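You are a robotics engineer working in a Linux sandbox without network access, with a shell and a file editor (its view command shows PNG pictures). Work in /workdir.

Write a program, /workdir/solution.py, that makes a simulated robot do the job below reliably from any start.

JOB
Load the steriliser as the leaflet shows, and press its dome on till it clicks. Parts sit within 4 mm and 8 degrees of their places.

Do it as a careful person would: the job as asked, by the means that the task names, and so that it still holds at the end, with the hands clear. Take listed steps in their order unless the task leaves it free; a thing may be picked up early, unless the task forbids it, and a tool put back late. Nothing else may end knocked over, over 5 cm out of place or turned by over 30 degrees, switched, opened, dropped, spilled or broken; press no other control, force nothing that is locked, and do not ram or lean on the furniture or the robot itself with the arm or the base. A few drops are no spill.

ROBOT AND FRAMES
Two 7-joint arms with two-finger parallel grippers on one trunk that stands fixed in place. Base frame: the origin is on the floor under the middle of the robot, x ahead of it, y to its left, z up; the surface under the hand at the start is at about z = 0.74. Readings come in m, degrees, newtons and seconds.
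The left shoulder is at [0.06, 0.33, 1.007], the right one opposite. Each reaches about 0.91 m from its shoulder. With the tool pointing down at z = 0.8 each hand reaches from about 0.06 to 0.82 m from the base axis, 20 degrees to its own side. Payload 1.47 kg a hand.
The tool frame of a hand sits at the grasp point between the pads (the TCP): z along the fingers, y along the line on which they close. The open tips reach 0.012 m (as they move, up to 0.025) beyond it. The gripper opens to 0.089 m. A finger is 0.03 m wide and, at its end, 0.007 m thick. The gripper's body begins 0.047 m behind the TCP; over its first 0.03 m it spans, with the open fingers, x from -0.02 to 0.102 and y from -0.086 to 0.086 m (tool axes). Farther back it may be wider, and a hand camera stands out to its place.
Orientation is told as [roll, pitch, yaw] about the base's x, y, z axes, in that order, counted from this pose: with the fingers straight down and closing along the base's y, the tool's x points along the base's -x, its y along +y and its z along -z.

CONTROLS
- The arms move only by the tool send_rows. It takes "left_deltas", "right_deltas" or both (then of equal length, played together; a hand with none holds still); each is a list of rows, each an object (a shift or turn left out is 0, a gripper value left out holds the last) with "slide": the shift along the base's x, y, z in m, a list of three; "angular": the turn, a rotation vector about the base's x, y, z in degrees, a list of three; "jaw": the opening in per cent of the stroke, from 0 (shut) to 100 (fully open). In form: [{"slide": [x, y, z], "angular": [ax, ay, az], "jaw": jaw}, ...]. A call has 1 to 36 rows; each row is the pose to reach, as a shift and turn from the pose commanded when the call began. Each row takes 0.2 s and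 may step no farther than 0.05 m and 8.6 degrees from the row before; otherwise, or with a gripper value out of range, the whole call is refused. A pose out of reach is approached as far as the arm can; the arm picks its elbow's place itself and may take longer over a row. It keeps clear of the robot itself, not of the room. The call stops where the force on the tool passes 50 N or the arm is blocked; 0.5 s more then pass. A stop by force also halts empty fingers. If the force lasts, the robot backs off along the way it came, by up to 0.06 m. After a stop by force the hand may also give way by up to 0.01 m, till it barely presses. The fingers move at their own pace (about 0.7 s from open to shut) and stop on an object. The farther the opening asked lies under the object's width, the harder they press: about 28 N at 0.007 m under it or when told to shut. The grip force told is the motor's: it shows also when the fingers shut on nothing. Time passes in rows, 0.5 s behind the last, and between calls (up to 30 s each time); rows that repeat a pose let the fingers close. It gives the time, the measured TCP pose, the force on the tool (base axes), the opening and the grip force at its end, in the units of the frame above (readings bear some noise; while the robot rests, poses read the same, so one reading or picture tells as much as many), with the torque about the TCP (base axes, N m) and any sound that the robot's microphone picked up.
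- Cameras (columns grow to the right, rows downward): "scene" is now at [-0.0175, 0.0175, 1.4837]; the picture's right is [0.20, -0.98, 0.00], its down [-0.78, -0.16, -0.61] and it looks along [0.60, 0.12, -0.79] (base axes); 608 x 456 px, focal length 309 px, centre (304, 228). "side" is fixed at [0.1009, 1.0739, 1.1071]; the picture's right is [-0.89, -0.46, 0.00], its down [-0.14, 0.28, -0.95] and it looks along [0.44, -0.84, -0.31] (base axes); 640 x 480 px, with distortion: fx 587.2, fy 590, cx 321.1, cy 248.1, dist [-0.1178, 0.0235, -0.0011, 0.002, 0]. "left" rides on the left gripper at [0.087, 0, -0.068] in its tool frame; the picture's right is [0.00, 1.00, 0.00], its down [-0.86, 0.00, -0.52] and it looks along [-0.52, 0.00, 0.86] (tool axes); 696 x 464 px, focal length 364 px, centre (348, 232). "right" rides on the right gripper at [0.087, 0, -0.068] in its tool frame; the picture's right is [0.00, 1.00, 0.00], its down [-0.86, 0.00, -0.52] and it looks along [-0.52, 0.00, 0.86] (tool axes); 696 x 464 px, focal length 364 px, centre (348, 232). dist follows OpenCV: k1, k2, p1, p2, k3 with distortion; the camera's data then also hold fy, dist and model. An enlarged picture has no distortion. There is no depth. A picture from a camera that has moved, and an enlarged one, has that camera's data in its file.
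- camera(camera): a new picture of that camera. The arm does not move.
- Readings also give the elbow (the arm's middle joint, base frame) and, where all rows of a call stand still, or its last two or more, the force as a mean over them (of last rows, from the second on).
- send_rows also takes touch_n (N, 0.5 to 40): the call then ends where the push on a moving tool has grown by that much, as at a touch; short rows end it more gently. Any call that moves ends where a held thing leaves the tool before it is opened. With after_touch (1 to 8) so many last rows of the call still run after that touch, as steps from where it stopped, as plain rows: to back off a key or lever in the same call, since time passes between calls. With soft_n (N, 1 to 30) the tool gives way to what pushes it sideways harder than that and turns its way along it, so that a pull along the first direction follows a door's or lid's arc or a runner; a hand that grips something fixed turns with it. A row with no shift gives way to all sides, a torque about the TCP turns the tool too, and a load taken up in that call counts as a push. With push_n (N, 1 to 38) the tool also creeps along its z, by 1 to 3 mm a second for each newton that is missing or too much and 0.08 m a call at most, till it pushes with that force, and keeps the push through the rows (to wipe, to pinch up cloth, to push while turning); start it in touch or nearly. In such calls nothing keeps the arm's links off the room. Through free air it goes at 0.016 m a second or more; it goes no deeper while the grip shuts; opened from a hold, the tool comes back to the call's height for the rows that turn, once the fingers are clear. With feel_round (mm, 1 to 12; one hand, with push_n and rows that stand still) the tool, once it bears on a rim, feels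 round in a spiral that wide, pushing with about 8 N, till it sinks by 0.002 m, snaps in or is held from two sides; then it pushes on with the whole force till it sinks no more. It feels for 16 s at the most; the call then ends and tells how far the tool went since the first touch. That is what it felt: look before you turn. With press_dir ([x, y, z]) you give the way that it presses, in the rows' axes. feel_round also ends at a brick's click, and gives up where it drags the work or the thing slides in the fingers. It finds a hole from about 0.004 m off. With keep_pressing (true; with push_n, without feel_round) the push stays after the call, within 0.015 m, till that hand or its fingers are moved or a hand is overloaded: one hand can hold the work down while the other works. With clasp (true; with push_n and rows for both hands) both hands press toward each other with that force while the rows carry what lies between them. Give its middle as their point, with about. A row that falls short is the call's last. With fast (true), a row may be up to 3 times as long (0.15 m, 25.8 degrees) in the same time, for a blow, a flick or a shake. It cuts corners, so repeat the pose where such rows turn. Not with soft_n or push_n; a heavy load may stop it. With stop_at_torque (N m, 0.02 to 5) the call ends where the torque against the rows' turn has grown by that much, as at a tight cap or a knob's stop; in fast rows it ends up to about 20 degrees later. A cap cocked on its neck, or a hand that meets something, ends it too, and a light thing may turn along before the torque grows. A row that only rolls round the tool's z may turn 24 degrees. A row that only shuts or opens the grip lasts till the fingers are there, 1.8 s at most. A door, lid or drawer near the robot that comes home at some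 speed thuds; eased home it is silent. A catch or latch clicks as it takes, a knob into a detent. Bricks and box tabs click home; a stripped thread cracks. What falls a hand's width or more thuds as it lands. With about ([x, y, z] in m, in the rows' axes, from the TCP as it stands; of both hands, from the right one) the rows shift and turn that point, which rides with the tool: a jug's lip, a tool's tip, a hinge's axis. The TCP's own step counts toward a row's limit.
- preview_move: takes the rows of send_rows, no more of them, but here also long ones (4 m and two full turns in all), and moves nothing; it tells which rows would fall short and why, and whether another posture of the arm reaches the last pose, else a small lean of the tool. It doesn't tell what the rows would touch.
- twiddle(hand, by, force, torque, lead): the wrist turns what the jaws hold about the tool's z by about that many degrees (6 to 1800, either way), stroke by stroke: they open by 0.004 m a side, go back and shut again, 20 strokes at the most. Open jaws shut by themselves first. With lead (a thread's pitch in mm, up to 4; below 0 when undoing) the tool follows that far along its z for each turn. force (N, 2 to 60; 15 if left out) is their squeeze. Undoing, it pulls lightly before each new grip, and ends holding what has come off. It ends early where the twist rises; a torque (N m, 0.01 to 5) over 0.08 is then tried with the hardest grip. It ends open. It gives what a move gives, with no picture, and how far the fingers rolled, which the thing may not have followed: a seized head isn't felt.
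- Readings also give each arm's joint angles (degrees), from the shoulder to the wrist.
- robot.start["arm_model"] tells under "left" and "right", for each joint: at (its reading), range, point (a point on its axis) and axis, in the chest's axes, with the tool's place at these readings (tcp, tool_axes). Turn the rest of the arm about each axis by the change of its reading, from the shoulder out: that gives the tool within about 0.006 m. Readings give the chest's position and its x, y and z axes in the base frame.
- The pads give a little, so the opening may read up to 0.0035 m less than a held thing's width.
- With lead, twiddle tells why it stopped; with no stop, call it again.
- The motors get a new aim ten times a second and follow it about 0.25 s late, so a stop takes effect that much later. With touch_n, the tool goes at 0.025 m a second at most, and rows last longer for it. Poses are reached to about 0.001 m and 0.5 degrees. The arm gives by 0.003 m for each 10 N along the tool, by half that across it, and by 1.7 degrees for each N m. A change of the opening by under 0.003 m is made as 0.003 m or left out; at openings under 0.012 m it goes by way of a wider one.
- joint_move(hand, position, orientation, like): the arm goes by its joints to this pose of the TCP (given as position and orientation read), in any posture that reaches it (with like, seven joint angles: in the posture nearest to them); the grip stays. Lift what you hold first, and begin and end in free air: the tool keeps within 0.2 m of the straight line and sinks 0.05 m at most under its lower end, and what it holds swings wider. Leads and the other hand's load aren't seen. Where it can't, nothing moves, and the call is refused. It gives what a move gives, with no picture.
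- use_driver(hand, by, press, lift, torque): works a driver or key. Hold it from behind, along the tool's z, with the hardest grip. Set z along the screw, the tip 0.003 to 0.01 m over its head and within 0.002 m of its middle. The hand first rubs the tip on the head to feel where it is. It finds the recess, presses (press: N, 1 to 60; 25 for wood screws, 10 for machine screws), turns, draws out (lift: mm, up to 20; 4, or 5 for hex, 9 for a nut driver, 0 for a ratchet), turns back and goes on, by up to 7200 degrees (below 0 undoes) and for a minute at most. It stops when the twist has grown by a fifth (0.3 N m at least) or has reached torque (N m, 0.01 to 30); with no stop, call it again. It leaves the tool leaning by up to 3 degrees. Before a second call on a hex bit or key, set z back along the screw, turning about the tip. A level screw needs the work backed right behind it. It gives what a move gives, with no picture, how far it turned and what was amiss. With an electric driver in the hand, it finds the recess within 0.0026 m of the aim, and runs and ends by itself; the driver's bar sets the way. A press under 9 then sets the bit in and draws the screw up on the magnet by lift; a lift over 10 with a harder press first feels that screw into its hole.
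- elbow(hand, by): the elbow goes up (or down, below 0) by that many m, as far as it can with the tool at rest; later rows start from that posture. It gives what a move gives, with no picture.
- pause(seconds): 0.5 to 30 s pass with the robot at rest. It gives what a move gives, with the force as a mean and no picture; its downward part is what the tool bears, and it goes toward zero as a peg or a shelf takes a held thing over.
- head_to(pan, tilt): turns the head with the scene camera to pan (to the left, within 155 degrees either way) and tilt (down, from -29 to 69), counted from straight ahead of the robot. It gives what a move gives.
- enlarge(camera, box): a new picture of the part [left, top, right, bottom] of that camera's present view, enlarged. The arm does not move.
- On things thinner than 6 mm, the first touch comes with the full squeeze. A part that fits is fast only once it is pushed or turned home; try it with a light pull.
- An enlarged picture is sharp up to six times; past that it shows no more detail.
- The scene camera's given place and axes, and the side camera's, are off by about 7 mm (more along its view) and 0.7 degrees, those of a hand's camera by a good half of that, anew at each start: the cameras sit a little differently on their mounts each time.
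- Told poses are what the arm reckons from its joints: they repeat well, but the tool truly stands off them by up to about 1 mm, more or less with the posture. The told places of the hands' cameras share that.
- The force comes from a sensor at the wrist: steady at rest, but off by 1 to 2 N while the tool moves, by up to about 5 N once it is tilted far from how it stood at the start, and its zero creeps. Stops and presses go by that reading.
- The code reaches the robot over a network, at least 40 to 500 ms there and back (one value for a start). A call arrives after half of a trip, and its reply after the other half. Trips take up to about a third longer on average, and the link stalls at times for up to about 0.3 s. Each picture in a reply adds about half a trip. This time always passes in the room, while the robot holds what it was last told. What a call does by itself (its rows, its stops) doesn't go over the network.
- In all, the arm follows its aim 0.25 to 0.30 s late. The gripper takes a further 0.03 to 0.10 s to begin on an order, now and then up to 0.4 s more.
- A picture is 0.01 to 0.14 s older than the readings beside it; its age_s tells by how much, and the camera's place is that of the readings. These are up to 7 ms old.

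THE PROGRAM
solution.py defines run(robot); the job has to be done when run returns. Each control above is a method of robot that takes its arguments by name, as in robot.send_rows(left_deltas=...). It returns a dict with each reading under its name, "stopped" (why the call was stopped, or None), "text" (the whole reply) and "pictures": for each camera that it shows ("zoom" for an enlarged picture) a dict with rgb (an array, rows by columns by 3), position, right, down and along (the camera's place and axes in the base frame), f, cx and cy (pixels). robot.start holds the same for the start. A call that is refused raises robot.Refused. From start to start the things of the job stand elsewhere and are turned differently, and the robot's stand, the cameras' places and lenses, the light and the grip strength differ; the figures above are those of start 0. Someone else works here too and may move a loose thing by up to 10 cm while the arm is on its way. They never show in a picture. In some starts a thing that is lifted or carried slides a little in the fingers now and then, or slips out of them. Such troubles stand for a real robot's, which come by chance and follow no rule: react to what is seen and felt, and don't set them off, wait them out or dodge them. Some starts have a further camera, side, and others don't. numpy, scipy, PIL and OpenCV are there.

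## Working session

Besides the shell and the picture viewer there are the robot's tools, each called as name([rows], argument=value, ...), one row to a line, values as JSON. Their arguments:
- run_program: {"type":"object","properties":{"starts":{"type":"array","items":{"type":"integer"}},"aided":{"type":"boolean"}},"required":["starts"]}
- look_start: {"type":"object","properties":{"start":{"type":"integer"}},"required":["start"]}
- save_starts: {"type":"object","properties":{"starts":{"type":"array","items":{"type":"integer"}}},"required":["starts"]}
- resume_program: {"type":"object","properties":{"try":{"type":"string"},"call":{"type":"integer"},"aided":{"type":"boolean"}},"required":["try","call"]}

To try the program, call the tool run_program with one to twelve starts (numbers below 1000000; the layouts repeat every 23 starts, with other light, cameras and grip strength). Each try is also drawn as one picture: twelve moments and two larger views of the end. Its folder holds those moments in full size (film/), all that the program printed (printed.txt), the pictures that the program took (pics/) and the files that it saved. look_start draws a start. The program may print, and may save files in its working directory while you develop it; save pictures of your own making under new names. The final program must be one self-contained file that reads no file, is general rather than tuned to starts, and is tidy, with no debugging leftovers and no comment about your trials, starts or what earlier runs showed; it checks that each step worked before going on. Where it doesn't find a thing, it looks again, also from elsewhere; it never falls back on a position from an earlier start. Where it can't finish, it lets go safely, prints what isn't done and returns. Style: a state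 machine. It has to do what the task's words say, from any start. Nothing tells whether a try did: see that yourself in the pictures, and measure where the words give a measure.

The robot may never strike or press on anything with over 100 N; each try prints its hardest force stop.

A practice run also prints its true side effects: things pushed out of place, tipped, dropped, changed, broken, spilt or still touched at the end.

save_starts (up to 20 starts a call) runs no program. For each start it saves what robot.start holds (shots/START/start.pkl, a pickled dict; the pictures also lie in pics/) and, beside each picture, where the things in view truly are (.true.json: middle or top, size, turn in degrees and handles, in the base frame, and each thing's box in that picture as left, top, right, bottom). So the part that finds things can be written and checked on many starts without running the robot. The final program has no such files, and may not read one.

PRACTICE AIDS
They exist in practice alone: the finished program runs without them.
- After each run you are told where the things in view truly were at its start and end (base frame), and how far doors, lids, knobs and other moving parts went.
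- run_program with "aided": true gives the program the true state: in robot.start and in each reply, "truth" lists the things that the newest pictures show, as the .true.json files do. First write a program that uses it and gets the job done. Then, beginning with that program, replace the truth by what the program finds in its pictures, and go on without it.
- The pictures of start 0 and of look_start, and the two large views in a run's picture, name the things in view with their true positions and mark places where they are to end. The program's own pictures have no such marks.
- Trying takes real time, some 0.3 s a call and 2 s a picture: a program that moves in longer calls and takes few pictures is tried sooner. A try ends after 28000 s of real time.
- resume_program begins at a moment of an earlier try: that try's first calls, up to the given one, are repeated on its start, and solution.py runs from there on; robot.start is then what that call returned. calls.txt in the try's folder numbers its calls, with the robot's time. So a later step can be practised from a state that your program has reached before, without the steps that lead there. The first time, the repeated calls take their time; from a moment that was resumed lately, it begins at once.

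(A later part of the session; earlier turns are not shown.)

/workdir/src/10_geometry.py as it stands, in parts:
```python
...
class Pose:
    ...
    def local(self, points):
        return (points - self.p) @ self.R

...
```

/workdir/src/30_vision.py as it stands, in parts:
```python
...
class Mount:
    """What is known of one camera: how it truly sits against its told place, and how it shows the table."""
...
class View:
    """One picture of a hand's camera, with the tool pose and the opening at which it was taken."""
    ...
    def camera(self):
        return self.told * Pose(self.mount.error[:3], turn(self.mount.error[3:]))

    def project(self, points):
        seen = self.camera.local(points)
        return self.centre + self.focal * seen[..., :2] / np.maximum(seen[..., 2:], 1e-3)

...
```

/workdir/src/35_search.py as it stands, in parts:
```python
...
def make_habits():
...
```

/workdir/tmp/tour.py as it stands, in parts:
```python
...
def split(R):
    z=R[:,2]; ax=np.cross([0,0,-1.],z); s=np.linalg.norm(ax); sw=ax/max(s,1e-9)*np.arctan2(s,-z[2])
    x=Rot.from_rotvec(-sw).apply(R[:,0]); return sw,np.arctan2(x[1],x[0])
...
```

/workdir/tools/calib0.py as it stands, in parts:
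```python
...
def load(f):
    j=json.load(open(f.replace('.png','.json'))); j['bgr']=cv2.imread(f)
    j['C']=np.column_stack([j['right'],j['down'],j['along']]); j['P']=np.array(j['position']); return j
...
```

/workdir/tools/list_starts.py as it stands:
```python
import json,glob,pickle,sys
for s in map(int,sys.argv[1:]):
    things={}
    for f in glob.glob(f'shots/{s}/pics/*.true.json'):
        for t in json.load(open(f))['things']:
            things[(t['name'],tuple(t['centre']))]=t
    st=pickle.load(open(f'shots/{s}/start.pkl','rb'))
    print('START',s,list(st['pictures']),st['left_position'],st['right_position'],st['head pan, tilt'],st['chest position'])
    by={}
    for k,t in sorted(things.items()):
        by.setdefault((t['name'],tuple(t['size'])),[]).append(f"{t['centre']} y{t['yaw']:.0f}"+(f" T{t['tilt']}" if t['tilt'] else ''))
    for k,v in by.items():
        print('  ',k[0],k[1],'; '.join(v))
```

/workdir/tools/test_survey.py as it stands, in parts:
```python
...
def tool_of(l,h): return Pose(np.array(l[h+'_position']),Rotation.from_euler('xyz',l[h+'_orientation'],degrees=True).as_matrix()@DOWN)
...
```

```bash
cd /workdir && cat src/35_search.py; cat tools/test_survey.py; cat tmp/surv.py
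```

```text
# ---------------------------------------------------------------- finding things

class Stencil:
    """Points where a thing shows its colours (weighted by area) and a fringe where it does not (negative)."""

    def __init__(self, points, colours, weights, revolves):
        self.points, self.colours, self.weights = np.array(points), np.array(colours), np.array(weights)
        self.revolves = revolves

    @staticmethod
    def of_lathe(shape, colours, fringe):
        """One set of points for every ten degrees between the line of sight and the axis."""
        sets = []
        for polar in np.radians(np.clip(np.arange(0, 181, 10), 2, 178)):
            toward = np.array([np.sin(polar), 0, np.cos(polar)])
            eye = shape.middle + 0.4 * toward
            ticks = np.linspace(-1.1, 1.1, 90) * shape.size
            u, v = (t.ravel()[:, None] for t in np.meshgrid(ticks, ticks))
            rays = -0.4 * toward + u * np.array([0, 1, 0]) + v * np.cross(toward, [0, 1, 0])
            seen, depth = shape.cast(eye, rays)
            hits = np.nonzero(np.isin(seen, colours))[0]
            area = max(len(hits), 1) * (ticks[1] - ticks[0]) ** 2 / MM ** 2
            border, normals, border_colours = shape.edges(eye)
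            border = border + fringe * normals
            outside = np.nonzero(np.isin(border_colours, colours) & (shape.cast(eye, border - eye)[0] != border_colours))[0]
            if not len(hits) or not len(outside):
                sets.append((np.zeros((110, 3)), np.zeros(110, int), np.zeros(110)))
                continue
            shuffle = np.random.default_rng(0).permutation
            hits, outside = np.resize(shuffle(hits), 80), np.resize(shuffle(outside), 30)
            sets.append((np.concatenate([eye + rays[hits] * depth[hits, None], border[outside]]),
                         np.concatenate([seen[hits], border_colours[outside]]),
                         np.concatenate([np.full(80, area / 80), np.full(30, -0.6 * area / 30)])))
        return Stencil(*zip(*sets), revolves=True)

    @staticmethod
    def of_sheet(inside, outside, area):
        weights = [area / len(inside)] * len(inside) + [-area / len(outside)] * len(outside)
        return Stencil([np.concatenate([inside, outside])], [[WHITE] * len(weights)], [weights], revolves=False)

    def placed(self, middles, axes, shape, eye):
        """The points, colours and weights for many poses. For a sheet, the axes are its x axes."""
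        if self.revolves:
            toward = unit(eye - middles)
            which = np.rint(angle_between(toward, axes) / 10).astype(int)
            z = axes
            x = unit(toward - dot(toward, z)[:, None] * z + 1e-9)
        else:
            which, x, z = np.zeros(len(axes), int), axes, np.broadcast_to(UP, axes.shape)
        frames = np.stack([x, np.cross(z, x), z], axis=1)
        return middles[:, None] + (self.points[which] - shape.middle) @ frames, self.colours[which], self.weights[which]


def grid(xs, ys, zs):
    return np.stack(np.meshgrid(xs, ys, zs), axis=-1).reshape(-1, 3)


def directions(tilts, count):
    """Axes at these angles (degrees) from the vertical, spread round it."""
    axes = []
    for tilt in np.radians(tilts):
        around = np.linspace(0, 2 * np.pi, count if np.sin(tilt) > 0.01 else 1, endpoint=False)
        axes.append(np.sin(tilt) * heading(around) + np.cos(tilt) * UP)
    return np.concatenate(axes)


@dataclass
class Habit:
    """How a kind of thing looks and lies."""
    stencil: Stencil
    axes: np.ndarray
    colour: int = WHITE
    anchors: tuple = ()
    doubt: float = 1.0
    least_fill: float = 0.6


def make_habits():
    along, side = np.linspace(-180, 180, 13), np.linspace(15, 135, 5)
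    board = Stencil.of_sheet(
        MM * np.concatenate([grid([-29, 0, 29], along, [9]), grid([-15, 0, 15], [-192, 192], [9])]),
        MM * np.concatenate([grid([-38, 38], along, [6]), grid([-15, 0, 15], [-201, 201], [6])]), 25000)
    leaflet = Stencil.of_sheet(
        CARD.apply(MM * np.concatenate([grid([0], along, [6, 14]), grid([0], [-203, -195, 195, 203], side)])),
        np.concatenate([MM * grid([-10], along, [0]), CARD.apply(MM * grid([0], [-220, 220], side))]), 40000)
    return {
        collar_kind: Habit(Stencil.of_lathe(COLLAR, [PURPLE], 3 * MM), directions([0, 90, 180], 12), PURPLE, (10,)),
        teat_kind: Habit(Stencil.of_lathe(TEAT, [AMBER], 3 * MM), directions([0, 110], 12), AMBER, (10,)),
        soother_kind: Habit(Stencil.of_lathe(SOOTHER, [PINK, AMBER], 3 * MM), directions([0, 40, 60, 129, 180], 12),
                            PINK, (28,)),
        bottle_kind: Habit(Stencil.of_lathe(BOTTLE, [PURPLE], 4 * MM), directions([0, 90], 18), PURPLE, (34, 100),
                           doubt=0.35, least_fill=0.25),
        dome_kind: Habit(Stencil.of_lathe(DOME, [GREEN], 4 * MM), UP[None], GREEN, (150,), doubt=0.4, least_fill=0.35),
        rack_kind: Habit(Stencil.of_lathe(RACK, [GREEN], 6 * MM), UP[None], GREEN, doubt=0.5, least_fill=0.35),
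        base_kind: Habit(Stencil.of_lathe(BASE, [WHITE], 8 * MM), UP[None], doubt=0.5, least_fill=0.4),
        board_kind: Habit(board, heading(np.radians(np.arange(-90, 90, 10))), doubt=0.5, least_fill=0.4),
        leaflet_kind: Habit(leaflet, heading(np.radians(np.arange(-40, 41, 8))), doubt=0.5, least_fill=0.4),
    }


class Search:
    """Looks for things in a set of pictures; pixels that a known thing accounts for count no more."""
    FIELD = np.array([[0.22, -0.72], [1.2, 0.85]])

    def __init__(self, habits, views, known=()):
        self.habits, self.views = habits, views
        self.free = [view.open.copy() for view in views]
        self.random = np.random.default_rng(1)
        for thing in known:
            self.account_for(thing)

    def account_for(self, thing):
        shape = thing.kind.shape
        colours = [WHITE] if isinstance(shape, Block) else [c for c in set(shape.colours) if c <= WHITE]
        outline = np.concatenate([pose.apply(body.surface(0.02)) for body, pose in thing.bodies()])
        for view, free in zip(self.views, self.free):
            ahead = outline[view.camera.local(outline)[:, 2] > 0.02]
            if len(ahead):
                mask = np.zeros(free.shape, np.uint8)
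                cv2.fillConvexPoly(mask, cv2.convexHull(np.clip(view.project(ahead), -5000, 5000).astype(np.int32)), 1)
                free[(cv2.dilate(mask, np.ones((7, 7), np.uint8)) > 0) & np.isin(view.labels, colours)] = False

    def rate(self, kind, middles, axes):
        """For many poses: the area (mm²) that speaks for each less that against it, and how well it is filled."""
        habit = self.habits[kind]
        hit, seen, spilt = np.zeros((3, len(middles)))
        for view, free in zip(self.views, self.free):
            for part in np.array_split(np.arange(len(middles)), len(middles) // 2000 + 1):
                points, colours, weights = habit.stencil.placed(middles[part], axes[part], kind.shape, view.camera.p)
                where = view.index(view.project(points))
                nearness = np.minimum(1, 0.45 / np.linalg.norm(middles[part] - view.camera.p, axis=1)) ** 2
                weights = weights * free[where] * nearness[:, None]
                match = view.labels[where] == colours
                seen[part] += np.maximum(weights, 0).sum(axis=1)
                hit[part] += (np.maximum(weights, 0) * match).sum(axis=1)
                spilt[part] -= (np.minimum(weights, 0) * match).sum(axis=1)
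        return hit - spilt - habit.doubt * (seen - hit), (hit - spilt) / np.maximum(seen, 100)

    def seeds(self, kind, supports, zone):
        """Poses worth trying: at each blob of the kind's colour, or for a large thing all over the table."""
        habit, shape = self.habits[kind], kind.shape
        middles, axes = [np.zeros((0, 3))], [np.zeros((0, 3))]
        for support in supports:
            if habit.anchors:
                heights = support - shape.lowest(habit.axes)
                for view, free in zip(self.views, self.free):
                    pixels = view.blobs((view.labels == habit.colour) & free, 15)[0][:, None]
                    for anchor in np.array(habit.anchors) * MM:
                        spots = view.at_height(pixels, heights + anchor * habit.axes[:, 2])
                        middles.append((spots + (shape.middle[2] - anchor) * habit.axes).reshape(-1, 3))
                        axes.append(np.tile(habit.axes, (len(pixels), 1)))
            else:
                spots = grid(*(np.arange(a, b, 0.025) for a, b in self.FIELD.T), [support + shape.middle[2]])
                middles.append(np.repeat(spots, len(habit.axes), axis=0))
                axes.append(np.tile(habit.axes, (len(spots), 1)))
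        middles, axes = np.concatenate(middles), np.concatenate(axes)
        keep = np.all((middles[:, :2] > self.FIELD[0]) & (middles[:, :2] < self.FIELD[1]), axis=1)
        if zone is not None:
            keep &= np.linalg.norm(middles[:, :2] - zone[0][:2], axis=1) < zone[1]
        return middles[keep], axes[keep]

    def polish(self, kind, middle, axis):
        """Climbs to the best pose near by."""
        habit = self.habits[kind]
        tumbles = habit.stencil.revolves and len(habit.axes) > 1
        shift = np.array([1, 1, 0.5 * tumbles]) * (7 if habit.anchors else 12) * MM
        lean = 0.15 * tumbles * np.ones(3) if habit.stencil.revolves else np.array([0.07, 0.07, 0])
        if kind is bottle_kind:
            lean = np.array([0.12, 0.12, 0.03]) * (abs(axis[2]) < 0.9)
        for scale in 0.72 ** np.arange(8):
            noise = self.random.normal(size=(2, 70, 3)) * scale
            noise[:, 0] = 0
            middles, axes = middle + noise[0] * shift, unit(axis + noise[1] * lean)
            if habit.stencil.revolves:
                floor = TABLE - 2 * MM - kind.shape.lowest(axes) + kind.shape.middle[2] * axes[:, 2]
                middles[:, 2] = np.maximum(middles[:, 2], floor)
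            merits, fills = self.rate(kind, middles, axes)
            best = np.argmax(merits)
            middle, axis = middles[best], axes[best]
        return merits[best], fills[best], middle, axis

    def find(self, wanted, supports=(TABLE, TABLE + 12 * MM), zone=None):
        """Up to so many things of each kind (a dict of kind: number), the plainest first."""
        wanted, found = {kind: n for kind, n in wanted.items() if n > 0}, []
        pools = {kind: self.seeds(kind, supports, zone) for kind in wanted}
        while wanted:
            offers = []
            for kind in wanted:
                merits = self.rate(kind, *pools[kind])[0]
                order = np.argsort(-merits)[:1500]
                pools[kind] = middles, axes = pools[kind][0][order], pools[kind][1][order]
                tried = []
                for middle, axis in zip(middles[:60], axes[:60]):
                    if len(tried) < 5 and all(np.linalg.norm(middle - m) > 0.02 or axis @ a < 0.8 for m, a in tried):
                        tried.append((middle, axis))
                        merit, fill, middle, axis = self.polish(kind, middle, axis)
                        if merit > 120 and fill > self.habits[kind].least_fill:
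                            offers.append((merit, kind, middle, axis))
            if not offers:
                break
            _, kind, middle, axis = max(offers, key=lambda offer: offer[0])
            pose = Pose.along(middle, axis) if self.habits[kind].stencil.revolves else Pose.flat(*middle, bearing(axis))
            thing = Thing(kind, pose.moved(-pose.R @ kind.shape.middle))
            if kind is bottle_kind:
                self.tell_ends(thing)
            self.account_for(thing)
            found.append(thing)
            wanted[kind] -= 1
            wanted = {kind: n for kind, n in wanted.items() if n > 0}
        return found

    def tell_ends(self, bottle):
        """A bottle's bands look alike: its neck is at the end where clear wall stands out beyond them."""
        if abs(bottle.pose.axis[2]) > 0.7:
            return
        centre = bottle.pose.apply(67 * MM * UP)
        turned = bottle.pose.turned(np.pi * unit(np.cross(bottle.pose.axis, UP)), centre)
        merits = []
        for pose in (bottle.pose, turned):
            across = unit(np.cross(pose.axis, UP))
            neck = pose.apply(MM * grid([0], [0], np.arange(2, 14, 2.0)))
            merit = 0.0
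            for view in self.views:
                if angle_between(view.camera.p - centre, pose.axis) % 180 > 40 and view.shows(neck).all():
                    side = unit(np.cross(centre - view.camera.p, pose.axis))
                    light = [view.sample(view.project(neck + offset * MM * side)[None])[0].mean()
                             for offset in (-22, -13, -6, 6, 13, 22)]
                    merit += np.mean(light[1:5]) - min(light[0], light[5])
            merits.append(merit)
        bottle.pose = (bottle.pose, turned)[int(np.argmax(merits))]
import sys,pickle,glob,time
for f in sorted(glob.glob('src/[123]*.py')): exec(open(f).read())
DOWN=np.diag([-1.,1,-1])
def tool_of(l,h): return Pose(np.array(l[h+'_position']),Rotation.from_euler('xyz',l[h+'_orientation'],degrees=True).as_matrix()@DOWN)
def draw(view,things):
    im=np.clip(view.image*85,0,255).astype(np.uint8)[...,::-1].copy(); im[~view.open]//=2
    for t in things:
        if isinstance(t.kind.shape,Block): pts=np.concatenate([p.apply(b.surface(0.02)) for b,p in t.bodies()])
        else:
            pts=t.pose.apply(t.kind.shape.edges(t.pose.local(view.camera.p))[0])
            if t.kind is rack_kind: pts=t.pose.apply(np.r_[RACK_HOLES,STATION_SPOTS[[5,7]]+34*MM*UP])
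            if t.kind is bottle_kind: pts=np.r_[pts,t.pose.apply(16.5*MM*heading(np.arange(0,6.3,.3)))]
        pts=pts[view.camera.local(pts)[:,2]>0.02]
        for u,v in view.project(pts):
            if 0<=u<view.width-1 and 0<=v<view.height-1: im[int(round(v)),int(round(u))]=(0,255,255) if t.kind is not rack_kind else (0,0,255)
    return im
def report(things,truth):
    out=[]
    for t in things:
        c=[x for x in truth if t.kind.name in x['name'].split()[-1]]
        if not c: out.append(f'{t.kind.name} {t.middle.round(3)} y{np.degrees(bearing(t.pose.R[:,0])):.0f}'); continue
        x=min(c,key=lambda x:np.linalg.norm(x['centre']-t.middle)); e=(t.middle-x['centre'])*1000
        if t.kind in(board_kind,leaflet_kind): e[2]=0
        s=f"{t.kind.name} [{e[0]:.1f} {e[1]:.1f} {e[2]:.1f}]"
        if x['tilt'] or angle_between(t.pose.axis,UP)>1: s+=f" T{angle_between(t.pose.axis,UP):.0f}/{x['tilt']}"
        if t.kind in(rack_kind,): s+=f" y{np.degrees(wrap(bearing(t.pose.R[:,0])-np.radians(x['yaw']))):.1f}"
        if t.kind in(board_kind,leaflet_kind): s+=f" y{np.degrees(wrap(bearing(t.pose.R[:,0])-np.radians(x['yaw']+90))):.1f}"
        if hasattr(t,'share'): s+=f" s{t.share:.2f}"
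        out.append(s)
    return '; '.join(out)
if __name__=='__main__':
  t0=time.time(); habits=make_habits(); print('habits',time.time()-t0)
  for s in sys.argv[1:]:
    t0=time.time(); D=pickle.load(open(f'runs/007_start{s}/views.pkl','rb')); mounts={h:Mount() for h in('left','right')}
    views=[View(v['pic'],mounts[v['hand']],tool_of(v['last'],v['hand']),v['last'][v['hand']+'_grip_width']) for v in D['views'] if v['tag']!='close']
    S=Search(habits,views)
    first=S.find({rack_kind:1,base_kind:1},supports=[TABLE])+S.find({dome_kind:1,collar_kind:3,teat_kind:3},supports=[TABLE]); t1=time.time()
    g=lambda:{t:Guess(stood_up(t,TABLE),(15,15,.5),(.1,.1,15)) for t in first if t.pose.axis[2]>0.8}
    adjust(g(),views,(12,)+WIDE,list(mounts.values()),by_holes=False)
    rack=[t for t in first if t.kind is rack_kind][0]; orient_rack(rack,views)
    sh=adjust(g(),views,NEAR,list(mounts.values())); t2=time.time()
    for t in sh: t.share=sh[t]
    S=Search(habits,views,first); rest=S.find({board_kind:1,leaflet_kind:1},supports=[TABLE]); t3=time.time()
    for t in S.find({soother_kind:2,bottle_kind:3}): t.share=measure(t,views,NEAR); rest.append(t)
    print(s,[m.grey.round() for m in mounts.values()],[np.r_[m.error[:3]*1000,np.degrees(m.error[3:])].round(1) for m in mounts.values()],np.round(np.diff([t0,t1,t2,t3,time.time()]),1)); print('  ',report(first+rest,D['truth']))
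    ims=[draw(v,first+rest) for v in views]
    cv2.imwrite(f'tmp/s{s}.png',np.vstack([np.hstack([ims[0],ims[5]]),np.hstack(ims[6:8])]))
def run(robot):
    b=B(robot); out=[]
    def snap(h,tag,box=None):
        r=robot.camera(camera=h) if box is None else robot.enlarge(camera=h,box=box)
        out.append(dict(hand=h,tag=tag,pic=list(r['pictures'].values())[0],last={k:v for k,v in b.last.items() if k not in('pictures','arm_model','truth')}))
    for h in('left','right'):
        out.append(dict(hand=h,tag='start',pic=robot.start['pictures'][h],last={k:v for k,v in b.last.items() if k not in('pictures','arm_model','truth')}))
    truth={}
    def tr(r):
        for t in r.get('truth',[]): truth[(t['name'],tuple(t['centre']))]=t
    tr(robot.start)
    for h,views in(('right',[((.58,-.15),100,0),((.58,-.2),10,18),((.56,-.15),-80,0)]),('left',[((.58,.38),-100,0),((.58,.38),-10,18),((.6,.42),80,0)])):
        if b.last[h+'_joint angles'][6]*(1 if h=='left' else -1)*views[0][1]<0: views=views[::-1]
        for t,az,tilt in views:
            p,R=lookpose([*t,0.74],az,tilt,0.45); glide(b,h,p,R); snap(h,'survey'); tr(b.last)
        if h=='right': glide(b,'right',np.array([0.33,-0.42,1.1]),toolR(0,0))
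    for t in truth.values():
        if t['name'] in('soother','upturned bottle') and t['tilt']>0:
            c=np.array(t['centre']); be=np.degrees(np.arctan2(c[1]-0.33,c[0]-0.06))
            for az in(be+55,be-55):
                p,R=lookpose(c,az,0,0.33); glide(b,'left',p,R); snap('left','close')
    pickle.dump(dict(views=out,truth=list(truth.values())),open('views.pkl','wb'))
    print('\n'*3000)
```

```bash
cd /workdir && cat tmp/tour.py explib.py; python3 tools/list_starts.py 0 4 6 12 | head -90; ls start0/pics shots/0 shots/0/pics
```

```text
SH={'left':np.array([0.06,0.33,1.007]),'right':np.array([0.06,-0.33,1.007])}
def split(R):
    z=R[:,2]; ax=np.cross([0,0,-1.],z); s=np.linalg.norm(ax); sw=ax/max(s,1e-9)*np.arctan2(s,-z[2])
    x=Rot.from_rotvec(-sw).apply(R[:,0]); return sw,np.arctan2(x[1],x[0])
def glide(b,h,p,R,tag=''):
    l=b.last; p0=np.array(l[h+'_position']); Ra=rpy2R(l[h+'_orientation'])
    s0,a0=split(Ra); s1,a1=split(R)
    hd=lambda p,R:np.arctan2(*(p-0.247*R[:,2]-SH[h])[1::-1])
    wrap=lambda a:(a+np.pi)%(2*np.pi)-np.pi
    psi0=np.radians(l[h+'_joint angles'][6])*(1 if h=='left' else -1)
    want=wrap(a1-hd(p,R))-psi0+hd(p,R)-hd(p0,Ra); da=want+wrap(a1-a0-want)
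    n=int(max(1,np.linalg.norm(p-p0)/0.045+1,np.degrees(np.hypot(abs(da),np.linalg.norm(s1-s0)))/7.5+1))
    poses=[(p0+(p-p0)*t,Rot.from_rotvec(s0+(s1-s0)*t).as_matrix()@toolR(np.degrees(a0+da*t),0)) for t in np.arange(1,n+1)/n]
    t0=l['time_s']
    while poses:
        part,poses=poses[:36],poses[36:]
        rows=[dict(slide=(q-p0).tolist(),angular=Rot.from_matrix(Q@Ra.T).as_rotvec(degrees=True).tolist()) for q,Q in part]
        pv=b.r.preview_move(**{h+'_deltas':rows})['text']
        r=b.r.send_rows(**{h+'_deltas':rows}); b.last=r; p0,Ra=part[-1]
    e=np.array(r[h+'_position'])-p; er=np.degrees(Rot.from_matrix(rpy2R(r[h+'_orientation'])@R.T).magnitude())
    print(h[0],tag,np.round(p,2),'psi%.0f'%np.degrees(wrap(a1-hd(p,R))),'n',n,'dt%.1f'%(r['time_s']-t0),'e%.1f %.1f'%(np.linalg.norm(e)*1e3,er),np.round(r[h+'_joint angles']).astype(int),np.round(r[h+'_elbow'],2),r['stopped'] or '','' if pv.startswith('every') else pv[:150])
def run(robot):
    b=B(robot)
    glide(b,'right',np.array([0.33,-0.42,1.1]),toolR(60,0))
    for p,az,t in(([.5,.45,1.05],100,0),([.5,.45,1.0],0,20),([.8,.55,.98],15,30),([.8,.2,.98],-10,30),([.84,.2,.98],-10,40),([.35,.3,.95],0,0),([.35,.3,.95],0,30),([.45,.3,.95],0,45),([.6,.3,.95],0,65),([.6,.3,.95],60,65),([.6,.3,.95],-60,65),([.6,.3,.95],-100,30),([.55,.3,.95],-100,-30),([.55,.3,.95],0,-30),([.5,.5,.95],130,30),([.5,.5,.95],150,-30),([.5,-.1,.95],-40,0),([.55,-.25,.95],-50,25),([.4,.63,.95],40,0),([.33,.42,1.1],0,0),([.6,.3,.95],0,0)):
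        glide(b,'left',np.array(p),toolR(az,t),f'{az} {t}')
    print('\n'*3000)
import numpy as np, time, pickle
from scipy.spatial.transform import Rotation as Rot
R0=np.diag([-1.,1.,-1.])
def rpy2R(o): return Rot.from_euler('xyz',o,degrees=True).as_matrix()@R0
def R2rpy(R): return Rot.from_matrix(R@R0).as_euler('xyz',degrees=True).tolist()
def toolR(az,tilt):
    # camera side toward azimuth az, fingers leaning toward az by tilt
    a,t=np.radians(az),np.radians(tilt)
    u=np.array([np.cos(a),np.sin(a),0]); up=np.array([0,0,1.])
    z=np.sin(t)*u-np.cos(t)*up; x=np.cos(t)*u+np.sin(t)*up
    return np.column_stack([x,np.cross(z,x),z])
CAMP=np.array([0.087,0,-0.068]); CAMA=np.array([-0.5176,0,0.8556])
def lookpose(target,az,tilt,dist):
    R=toolR(az,tilt); return np.array(target)-dist*R@CAMA-R@CAMP,R
class B:
    def __init__(s,robot):
        s.r=robot; s.last=robot.start; s.cmd={h:(np.array(robot.start[h+'_position']),rpy2R(robot.start[h+'_orientation'])) for h in('left','right')}; s.log=[]
    def jm(s,h,p,R,like=None):
        t=time.time()
        kw=dict(like=like) if like is not None else {}
        try: r=s.r.joint_move(hand=h,position=list(map(float,p)),orientation=R2rpy(R),**kw)
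        except s.r.Refused as e:
            print('REFUSED',e); return None
        s.last=r; s.cmd[h]=(np.array(p),R); print('jm',h,np.round(p,3),r[h+'_position'],r[h+'_joint angles'],r['stopped'],r['time_s'],round(time.time()-t,2)); return r
    def mv(s,h,p,R=None,jaw=None,step=0.04,**kw):
        p0,Ra=s.cmd[h]; R=Ra if R is None else R; d=np.array(p)-p0; w=Rot.from_matrix(R@Ra.T).as_rotvec(degrees=True)
        n=int(max(1,np.ceil(np.linalg.norm(d)/step),np.ceil(np.linalg.norm(w)/8)))
        rows=[dict(slide=(d*(i+1)/n).tolist(),angular=(w*(i+1)/n).tolist(),**({} if jaw is None else dict(jaw=jaw))) for i in range(n)]
        t=time.time(); r=s.r.send_rows(**{h+'_deltas':rows},**kw); s.last=r; s.cmd[h]=(np.array(p),R)
        print('mv',h,np.round(p,4),r[h+'_position'],r[h+'_orientation'],r[h+'_joint angles'],r['stopped'],r['time_s'],list(r.get('pictures',{})),round(time.time()-t,2)); return r
    def pic(s,h,box=None):
        t=time.time(); r=s.r.camera(camera=h) if box is None else s.r.enlarge(camera=h,box=box)
        s.log.append(dict(hand=h,last={k:v for k,v in s.last.items() if k not in('pictures','arm_model')},truth=r.get('truth'))); print('pic',len(s.log),list(r),round(time.time()-t,2)); return r
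START 0 ['scene', 'right', 'left', 'side'] [0.4889, 0.354, 1.0506] [0.3856, -0.0683, 1.0886] [11.6, 52.5] [-0.0, -0.0001, 1.0071]
   bottle collar (0.042, 0.042, 0.02) [0.35, 0.238, 0.75] y72; [0.4, 0.033, 0.75] y27; [0.443, -0.245, 0.75] y-83
   draining board (0.39, 0.064, 0.04) [0.425, 0.35, 0.76] y-90
   latex teat (0.035, 0.035, 0.038) [0.366, -0.238, 0.759] y-18; [0.459, -0.075, 0.759] y-162; [0.479, -0.381, 0.759] y-117
   peg rack (0.206, 0.206, 0.078) [0.652, 0.513, 0.779] y-158
   soother (0.04, 0.04, 0.045) [0.425, 0.264, 0.776] y-90; [0.492, 0.065, 0.754] y-97 T59
   steriliser base (0.234, 0.234, 0.042) [0.634, 0.176, 0.761] y57
   steriliser dome (0.223, 0.223, 0.158) [0.646, -0.201, 0.819] y85
   upturned bottle (0.049, 0.049, 0.112) [0.37, 0.337, 0.796] y-156; [0.414, 0.637, 0.765] y-180 T90; [0.425, 0.428, 0.806] y-65
START 4 ['scene', 'right', 'left', 'side'] [0.4542, 0.2807, 1.0114] [0.4585, -0.0629, 1.0074] [10.2, 47.6] [0.0, -0.0001, 1.007]
   bottle collar (0.042, 0.042, 0.02) [0.538, -0.055, 0.75] y-72; [0.552, 0.136, 0.75] y-9; [0.669, -0.002, 0.75] y-166
   draining board (0.39, 0.064, 0.04) [0.575, 0.4, 0.76] y-90
   latex teat (0.035, 0.035, 0.038) [0.603, -0.265, 0.759] y113; [0.637, -0.07, 0.759] y101; [0.65, -0.168, 0.759] y99
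   peg rack (0.206, 0.206, 0.078) [0.807, 0.545, 0.779] y176
   soother (0.04, 0.04, 0.045) [0.552, 0.494, 0.772] y-81; [0.62, 0.481, 0.759] y-92 T40
   steriliser base (0.234, 0.234, 0.042) [0.76, 0.191, 0.761] y87
   steriliser dome (0.223, 0.223, 0.158) [0.871, -0.079, 0.819] y-82
   upturned bottle (0.049, 0.049, 0.112) [0.515, 0.351, 0.796] y87; [0.652, 0.64, 0.796] y172; [0.675, 0.386, 0.764] y-84 T90
START 6 ['scene', 'right', 'left', 'side'] [0.4318, 0.3143, 1.0639] [0.4432, -0.1337, 1.0182] [9.1, 60.0] [0.0, 0.0001, 1.0069]
   bottle collar (0.042, 0.042, 0.02) [0.474, 0.074, 0.75] y59; [0.5, -0.118, 0.75] y66; [0.5, -0.044, 0.75] y111
   draining board (0.39, 0.064, 0.04) [0.475, 0.35, 0.76] y-90
   latex teat (0.035, 0.035, 0.038) [0.421, -0.012, 0.759] y42; [0.436, -0.231, 0.759] y12; [0.543, -0.201, 0.759] y63
   peg rack (0.206, 0.206, 0.078) [0.669, 0.384, 0.779] y-179
   soother (0.04, 0.04, 0.045) [0.4, 0.191, 0.763] y-97; [0.492, 0.234, 0.772] y63
   steriliser base (0.234, 0.234, 0.042) [0.65, 0.15, 0.761] y-90
   steriliser dome (0.223, 0.223, 0.158) [0.733, -0.177, 0.819] y-85
   upturned bottle (0.049, 0.049, 0.112) [0.409, 0.291, 0.796] y-5; [0.604, 0.49, 0.765] y96 T89; [0.607, 0.539, 0.796] y136
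START 12 ['scene', 'right', 'left', 'side'] [0.549, 0.3151, 1.0128] [0.4333, -0.1622, 1.0438] [16.0, 53.5] [-0.0001, -0.0001, 1.0071]
   bottle collar (0.042, 0.042, 0.02) [0.464, 0.073, 0.75] y139; [0.475, -0.163, 0.75] y93; [0.477, -0.281, 0.75] y137
   draining board (0.39, 0.064, 0.04) [0.475, 0.35, 0.76] y-90
   latex teat (0.035, 0.035, 0.038) [0.42, -0.153, 0.759] y90; [0.475, -0.006, 0.759] y174; [0.492, -0.076, 0.759] y-3
   peg rack (0.206, 0.206, 0.078) [0.741, 0.501, 0.779] y-173
   soother (0.04, 0.04, 0.045) [0.404, 0.15, 0.763] y105; [0.548, 0.272, 0.76] y68 T129
   steriliser base (0.234, 0.234, 0.042) [0.671, 0.166, 0.761] y-164
   steriliser dome (0.223, 0.223, 0.158) [0.693, -0.146, 0.819] y-79
   upturned bottle (0.049, 0.049, 0.112) [0.426, 0.606, 0.796] y20; [0.475, 0.346, 0.806] y-40; [0.522, 0.639, 0.796] y-51
shots/0:
pics
start.pkl

shots/0/pics:
000_left.json
000_left.png
000_left.true.json
000_right.json
000_right.png
000_right.true.json
000_scene.json
000_scene.png
000_scene.true.json
000_side.json
000_side.png
000_side.true.json

start0/pics:
000_left.json
000_left.png
000_right.json
000_right.png
000_scene.json
000_scene.png
000_side.json
000_side.png
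```

View /workdir/start0/pics/000_scene.png

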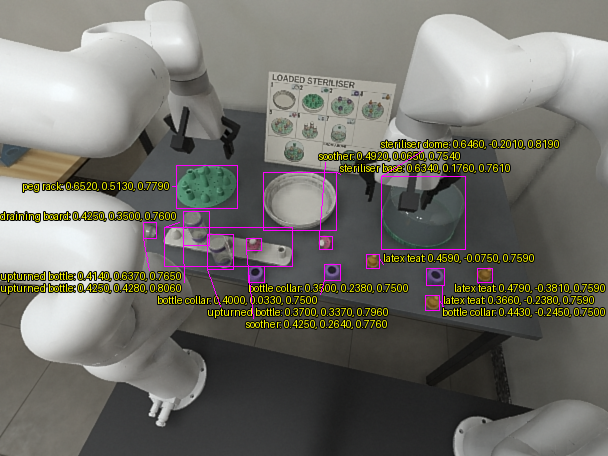

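View /workdir/tmp/s12.png

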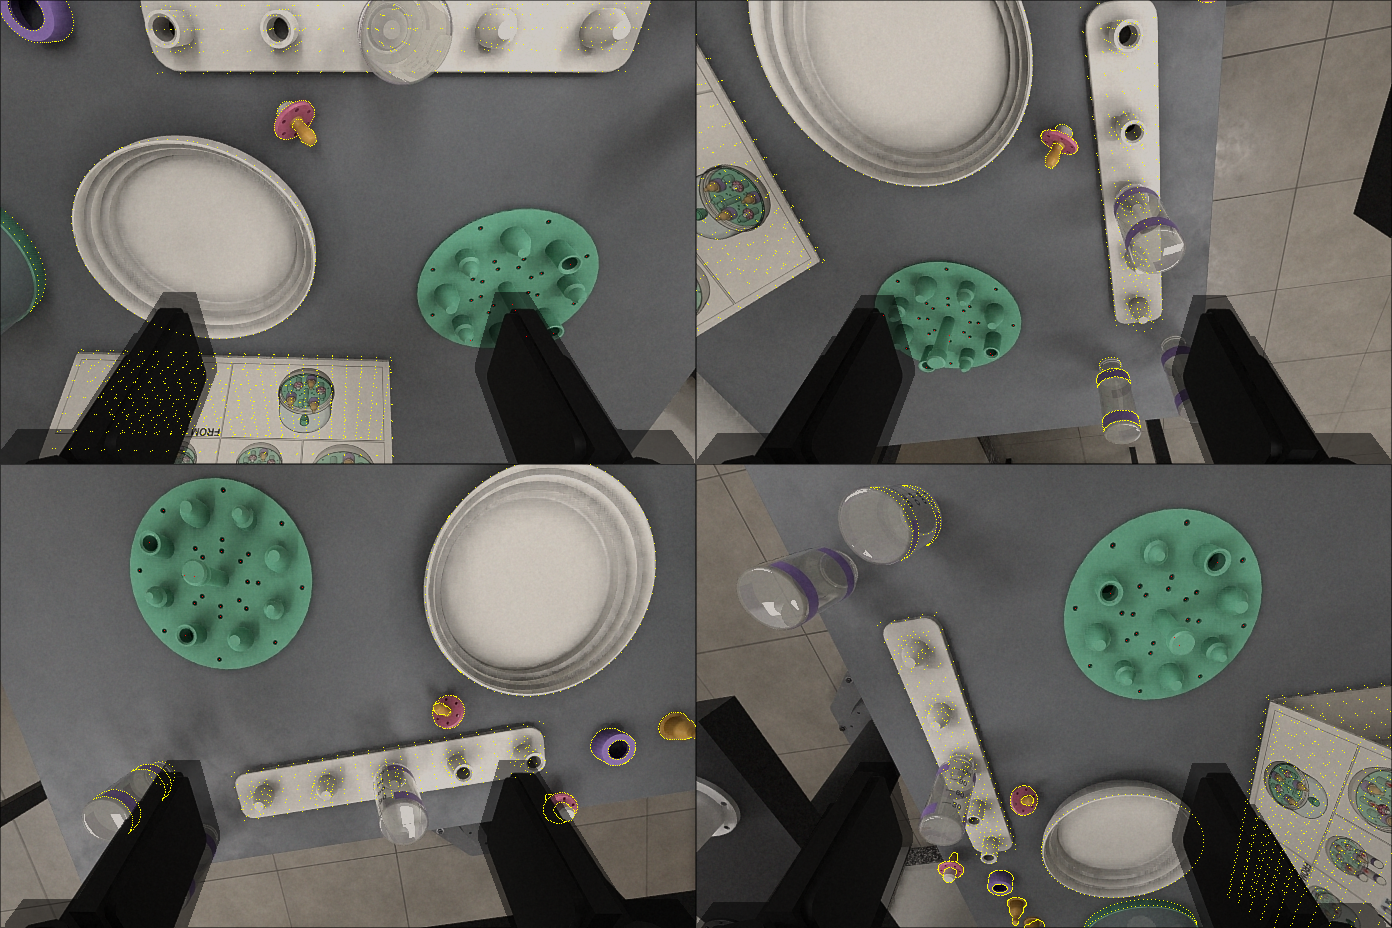

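```bash
cd /workdir && python3 tools/test_survey.py 1 2 4 6 9 12 15 2>&1 | tail -30; cat shots/0/pics/000_scene.true.json | head -60
```

```text
habits 0.5934381484985352
1 [array([83., 89., 90.], dtype=float32), array([68., 70., 71.], dtype=float32)] [array([ 2.7,  0.8, -2.1,  0.2, -0.2, -0.1]), array([ 1.1,  0.3, -4.1,  0.2,  0.1,  0.1])] [3.8 1.4 2.7 1.7]
   base [-1.2 0.8 -0.8] s0.97; rack [-0.9 0.8 -0.2] y0.2 s0.40; dome [-1.3 0.2 -0.1] s0.68; collar [-1.5 1.1 0.1] s0.97; teat [-1.1 1.0 0.8] s0.98; collar [-1.6 0.4 -0.6] s0.96; collar [-1.5 1.0 -0.2] s0.89; teat [-2.0 0.1 -0.1] s0.96; teat [-2.5 0.9 0.1] s0.94; board [-3.1 0.7 0.0] y0.1; leaflet [-5.5 1.6 0.0] y-0.2; soother [-1.3 0.1 0.1] T41/40 s0.94; soother [-1.5 0.3 0.5] T40/40 s0.92; bottle [-0.5 0.9 -0.1] s0.66
2 [array([91., 90., 89.], dtype=float32), array([75., 77., 78.], dtype=float32)] [array([ 3.8, -3.2,  4.6,  0.1, -0.3, -0.1]), array([ 0.7,  1.9, -2.2,  0.1, -0.3, -0.1])] [3.9 1.4 2.6 2.1]
   base [-0.4 2.4 -0.4] s0.80; rack [0.2 -0.2 -0.2] y-0.0 s0.28; dome [-0.2 1.1 -0.2] s0.68; collar [-0.8 1.8 -0.1] s0.94; collar [-0.9 2.1 -0.2] s0.94; teat [-1.2 1.5 0.7] s0.93; collar [-1.3 2.0 -0.4] s0.94; teat [-1.0 2.3 0.8] s0.95; teat [-1.2 0.9 0.2] s1.00; leaflet [0.588 0.317 0.742] y-0; board [-139.2 -987.9 0.0] y-67.0; soother [-0.4 2.6 1.0] T59/59 s0.83; soother [-6.7 -1.5 9.2] T139/40 s0.53; bottle [0.3 1.6 -0.4] s0.52; bottle [1.2 1.8 -0.2] s0.56; bottle [0.0 1.8 0.0] s0.47
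4 [array([ 94.,  98., 103.], dtype=float32), array([ 97.,  99., 103.], dtype=float32)] [array([ 0.1, -0.6, -5.3, -0. ,  0.2, -0.4]), array([ 1.2, -2.2,  8.8,  0.7,  0.1, -0.1])] [4.3 1.1 2.7 2.1]
   base [0.6 1.8 -0.6] s0.84; rack [-0.3 2.7 -0.2] y0.5 s0.21; collar [0.5 1.2 -0.3] s0.88; collar [0.3 0.5 -0.3] s0.90; collar [-0.4 0.9 0.0] s0.89; teat [0.3 0.5 0.6] s1.00; teat [4.8 -4.0 -5.0] T138/0; teat [0.5 0.3 0.6] s1.00; board [-1.2 0.7 0.0] y0.6; leaflet [1.076 0.312 0.742] y9; bottle [-0.1 1.6 0.1] T91/90 s0.77; soother [-1.0 1.7 13.1] T178/0 s0.61; soother [-0.5 2.1 1.3] T40/40 s0.88; bottle [-0.7 1.3 0.1] s0.56
6 [array([79., 81., 84.], dtype=float32), array([83., 87., 89.], dtype=float32)] [array([ 0.7,  2.2, -9. ,  0.2,  0.2, -0.3]), array([ 1.1, -0.6, -3.4,  0.4, -0.3, -0.4])] [3.9 1.3 2.7 2.1]
   base [0.5 0.6 -0.2] s0.96; rack [1.1 0.7 0.0] y179.0 s0.00; dome [0.9 -0.4 -0.1] s0.63; collar [0.6 0.4 -0.2] s0.94; collar [0.7 -0.3 -0.2] s0.97; teat [0.8 -0.2 0.3] s0.96; teat [0.6 -0.5 0.2] s0.92; collar [0.5 0.0 -0.0] s0.90; teat [-0.3 0.4 1.0] s0.97; board [-1.3 -1.2 0.0] y0.3; leaflet [1.006 0.163 0.742] y-13; soother [0.3 0.8 12.8] T179/0 s0.65; bottle [0.6 0.5 0.6] T92/89 s0.42; soother [0.2 0.6 0.4] s0.89; bottle [0.7 1.0 0.3] s0.41
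9 [array([61., 66., 69.], dtype=float32), array([72., 73., 74.], dtype=float32)] [array([ 0.5,  5.7,  2. ,  0.1, -0.2, -0.2]), array([-2. , -4.4,  1. , -0.3,  0. ,  0.1])] [3.9 1.4 2.8 1.8]
   base [0.3 1.0 -0.9] s0.93; rack [0.3 -0.5 -0.2] y-0.5 s0.22; dome [-0.3 0.9 0.0] s0.66; collar [-0.2 1.5 -0.1] s0.93; collar [0.3 1.1 -0.1] s0.95; teat [-0.1 1.1 0.7] s0.96; teat [-0.7 1.5 0.4] s1.00; collar [-0.5 1.0 -0.6] s0.93; teat [-0.9 1.5 0.6] s1.00; leaflet [-1.6 0.1 0.0] y0.2; board [-3.7 131.7 0.0] y1.4; bottle [0.4 0.6 -1.2] T89/90 s0.60; soother [-0.1 0.5 -0.2] s0.80; soother [0.7 1.6 0.2] s0.86
12 [array([106., 108., 111.], dtype=float32), array([107., 106., 106.], dtype=float32)] [array([ 1.1,  0.1,  3.8,  0.1, -0.3, -0.1]), array([-1.3, -1.7, -3.4,  0.2, -0.7,  0.2])] [3.5 0.9 2.6 2. ]
   base [1.0 0.4 -0.9] s0.94; rack [0.2 -0.3 -0.1] y-0.4 s0.40; dome [0.7 0.9 0.3] s0.64; collar [0.9 0.4 -0.3] s0.92; teat [0.8 0.7 0.8] s0.96; teat [0.9 -3.7 -6.0] T113/0; teat [-2.2 -4.9 -8.9] T118/0; board [0.8 0.4 0.0] y0.4; leaflet [0.958 0.162 0.742] y-2; soother [0.6 -0.2 -0.4] T130/129 s0.80; soother [1.0 0.4 -0.1] s0.85; bottle [-0.1 -1.2 -0.1] s0.59; bottle [-32.5 -480.9 -37.7] T97/0 s0.09; bottle [-22.8 -649.7 -35.8] T96/0 s0.08
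15 [array([88., 87., 84.], dtype=float32), array([91., 96., 97.], dtype=float32)] [array([ 2.3,  2.2, -1.7, -0.2,  0.4, -0.5]), array([ 0.7, -0.4,  3.8, -0.4, -0.3,  0. ])] [3.7 1.4 2.7 2.2]
   base [-2.4 0.3 -0.9] s0.97; rack [-1.7 -0.6 0.1] y0.2 s0.14; dome [-1.8 0.3 -0.1] s0.66; collar [-1.9 -0.4 -0.3] s0.95; collar [-1.3 0.2 -0.2] s0.95; collar [-2.2 -0.2 -0.3] s0.96; teat [-1.6 -0.5 0.5] s0.99; teat [-1.8 0.4 0.9] s0.97; teat [-1.9 -0.2 0.6] s1.00; board [-3.1 0.7 0.0] y-0.1; leaflet [-4.4 7.1 0.0] y0.1; soother [-1.6 0.1 0.1] s0.87; bottle [-1.6 -0.1 -1.8] T90/90 s0.43; soother [-1.9 0.1 0.6] T58/59 s0.76; bottle [-1.0 -0.7 -0.1] s0.74
{"time_s": 0.0, "things": [{"name": "steriliser base", "centre": [0.634, 0.176, 0.761], "size": [0.234, 0.234, 0.042], "yaw": 57.0, "tilt": 0, "foot_top_z": [0.74, 0.782], "box": [263, 172, 336, 230]}, {"name": "peg rack", "centre": [0.652, 0.513, 0.779], "size": [0.206, 0.206, 0.078], "yaw": -158.0, "tilt": 0, "foot_top_z": [0.74, 0.818], "box": [176, 165, 237, 208]}, {"name": "upturned bottle", "centre": [0.414, 0.637, 0.765], "size": [0.049, 0.049, 0.112], "yaw": -180.0, "tilt": 90, "foot_top_z": [0.737, 0.792], "box": [143, 222, 156, 238]}, {"name": "bottle collar", "centre": [0.35, 0.238, 0.75], "size": [0.042, 0.042, 0.02], "yaw": 72.0, "tilt": 0, "foot_top_z": [0.74, 0.759], "box": [248, 266, 264, 282]}, {"name": "latex teat", "centre": [0.459, -0.075, 0.759], "size": [0.035, 0.035, 0.038], "yaw": -162.0, "tilt": 0, "foot_top_z": [0.74, 0.778], "box": [366, 254, 379, 268]}, {"name": "upturned bottle", "centre": [0.425, 0.428, 0.806], "size": [0.049, 0.049, 0.112], "yaw": -65.0, "tilt": 0, "foot_top_z": [0.75, 0.862], "box": [183, 211, 209, 245]}, {"name": "bottle collar", "centre": [0.4, 0.033, 0.75], "size": [0.042, 0.042, 0.02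], "yaw": 27.0, "tilt": 0, "foot_top_z": [0.74, 0.759], "box": [324, 264, 340, 280]}, {"name": "latex teat", "centre": [0.366, -0.238, 0.759], "size": [0.035, 0.035, 0.038], "yaw": -18.0, "tilt": 0, "foot_top_z": [0.74, 0.778], "box": [425, 295, 439, 310]}, {"name": "upturned bottle", "centre": [0.37, 0.337, 0.796], "size": [0.049, 0.049, 0.112], "yaw": -156.0, "tilt": 0, "foot_top_z": [0.74, 0.852], "box": [207, 234, 233, 269]}, {"name": "bottle collar", "centre": [0.443, -0.245, 0.75], "size": [0.042, 0.042, 0.02], "yaw": -83.0, "tilt": 0, "foot_top_z": [0.74, 0.759], "box": [426, 268, 444, 285]}, {"name": "latex teat", "centre": [0.479, -0.381, 0.759], "size": [0.035, 0.035, 0.038], "yaw": -117.0, "tilt": 0, "foot_top_z": [0.74, 0.778], "box": [477, 268, 492, 282]}, {"name": "soother", "centre": [0.425, 0.264, 0.776], "size": [0.04, 0.04, 0.045], "yaw": -90.0, "tilt": 0, "foot_top_z": [0.754, 0.799], "box": [246, 238, 261, 250]}, {"name": "soother", "centre": [0.492, 0.065, 0.754], "size": [0.04, 0.04, 0.045], "yaw": -97.0, "tilt": 59, "foot_top_z": [0.719, 0.79], "box": [319, 236, 332, 249]}, {"name": "steriliser dome", "centre": [0.646, -0.201, 0.819], "size": [0.223, 0.223, 0.158], "yaw": 85.0, "tilt": 0, "foot_top_z": [0.74, 0.898], "box": [381, 176, 465, 249]}, {"name": "draining board", "centre": [0.425, 0.35, 0.76], "size": [0.39, 0.064, 0.04], "yaw": -90.0, "tilt": 0, "foot_top_z": [0.74, 0.78], "box": [164, 227, 292, 266]}]}
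```

```bash
cd /workdir
cat > tools/dbg_b.py <<'EOF'
import sys
exec(open('tools/test_survey.py').read().split("if __name__")[0])
habits=make_habits()
tiles=[]
for s in sys.argv[1:]:
    D=pickle.load(open(f'runs/007_start{s}/views.pkl','rb')); mounts={h:Mount() for h in('left','right')}
    views=[View(v['pic'],mounts[v['hand']],tool_of(v['last'],v['hand']),v['last'][v['hand']+'_grip_width']) for v in D['views'] if v['tag']!='close']
    for t in D['truth']:
        if t['name']!='upturned bottle' or t['tilt']: continue
        c=np.array(t['centre']); row=[]
        for v in views:
            if v.mount is not mounts['left']: continue
            u=v.project(c); r=0.075*v.focal/v.camera.local(c)[2]
            M=np.array([[r/60,0,u[0]-r],[0,r/60,u[1]-r]])
            im=np.clip(v.image*85,0,255).astype(np.uint8)[...,::-1].copy(); lab=im.copy(); lab[v.labels==PURPLE]=(255,0,255); lab[~v.open]//=2
            row+=[cv2.warpAffine(x,M,(120,120),flags=cv2.WARP_INVERSE_MAP|cv2.INTER_LINEAR) for x in(im,lab)]
        tiles.append(np.hstack(row))
cv2.imwrite('tmp/m.png',np.vstack(tiles))
EOF
python3 tools/dbg_b.py 1 9 15 4
```

```text
(no output)
```

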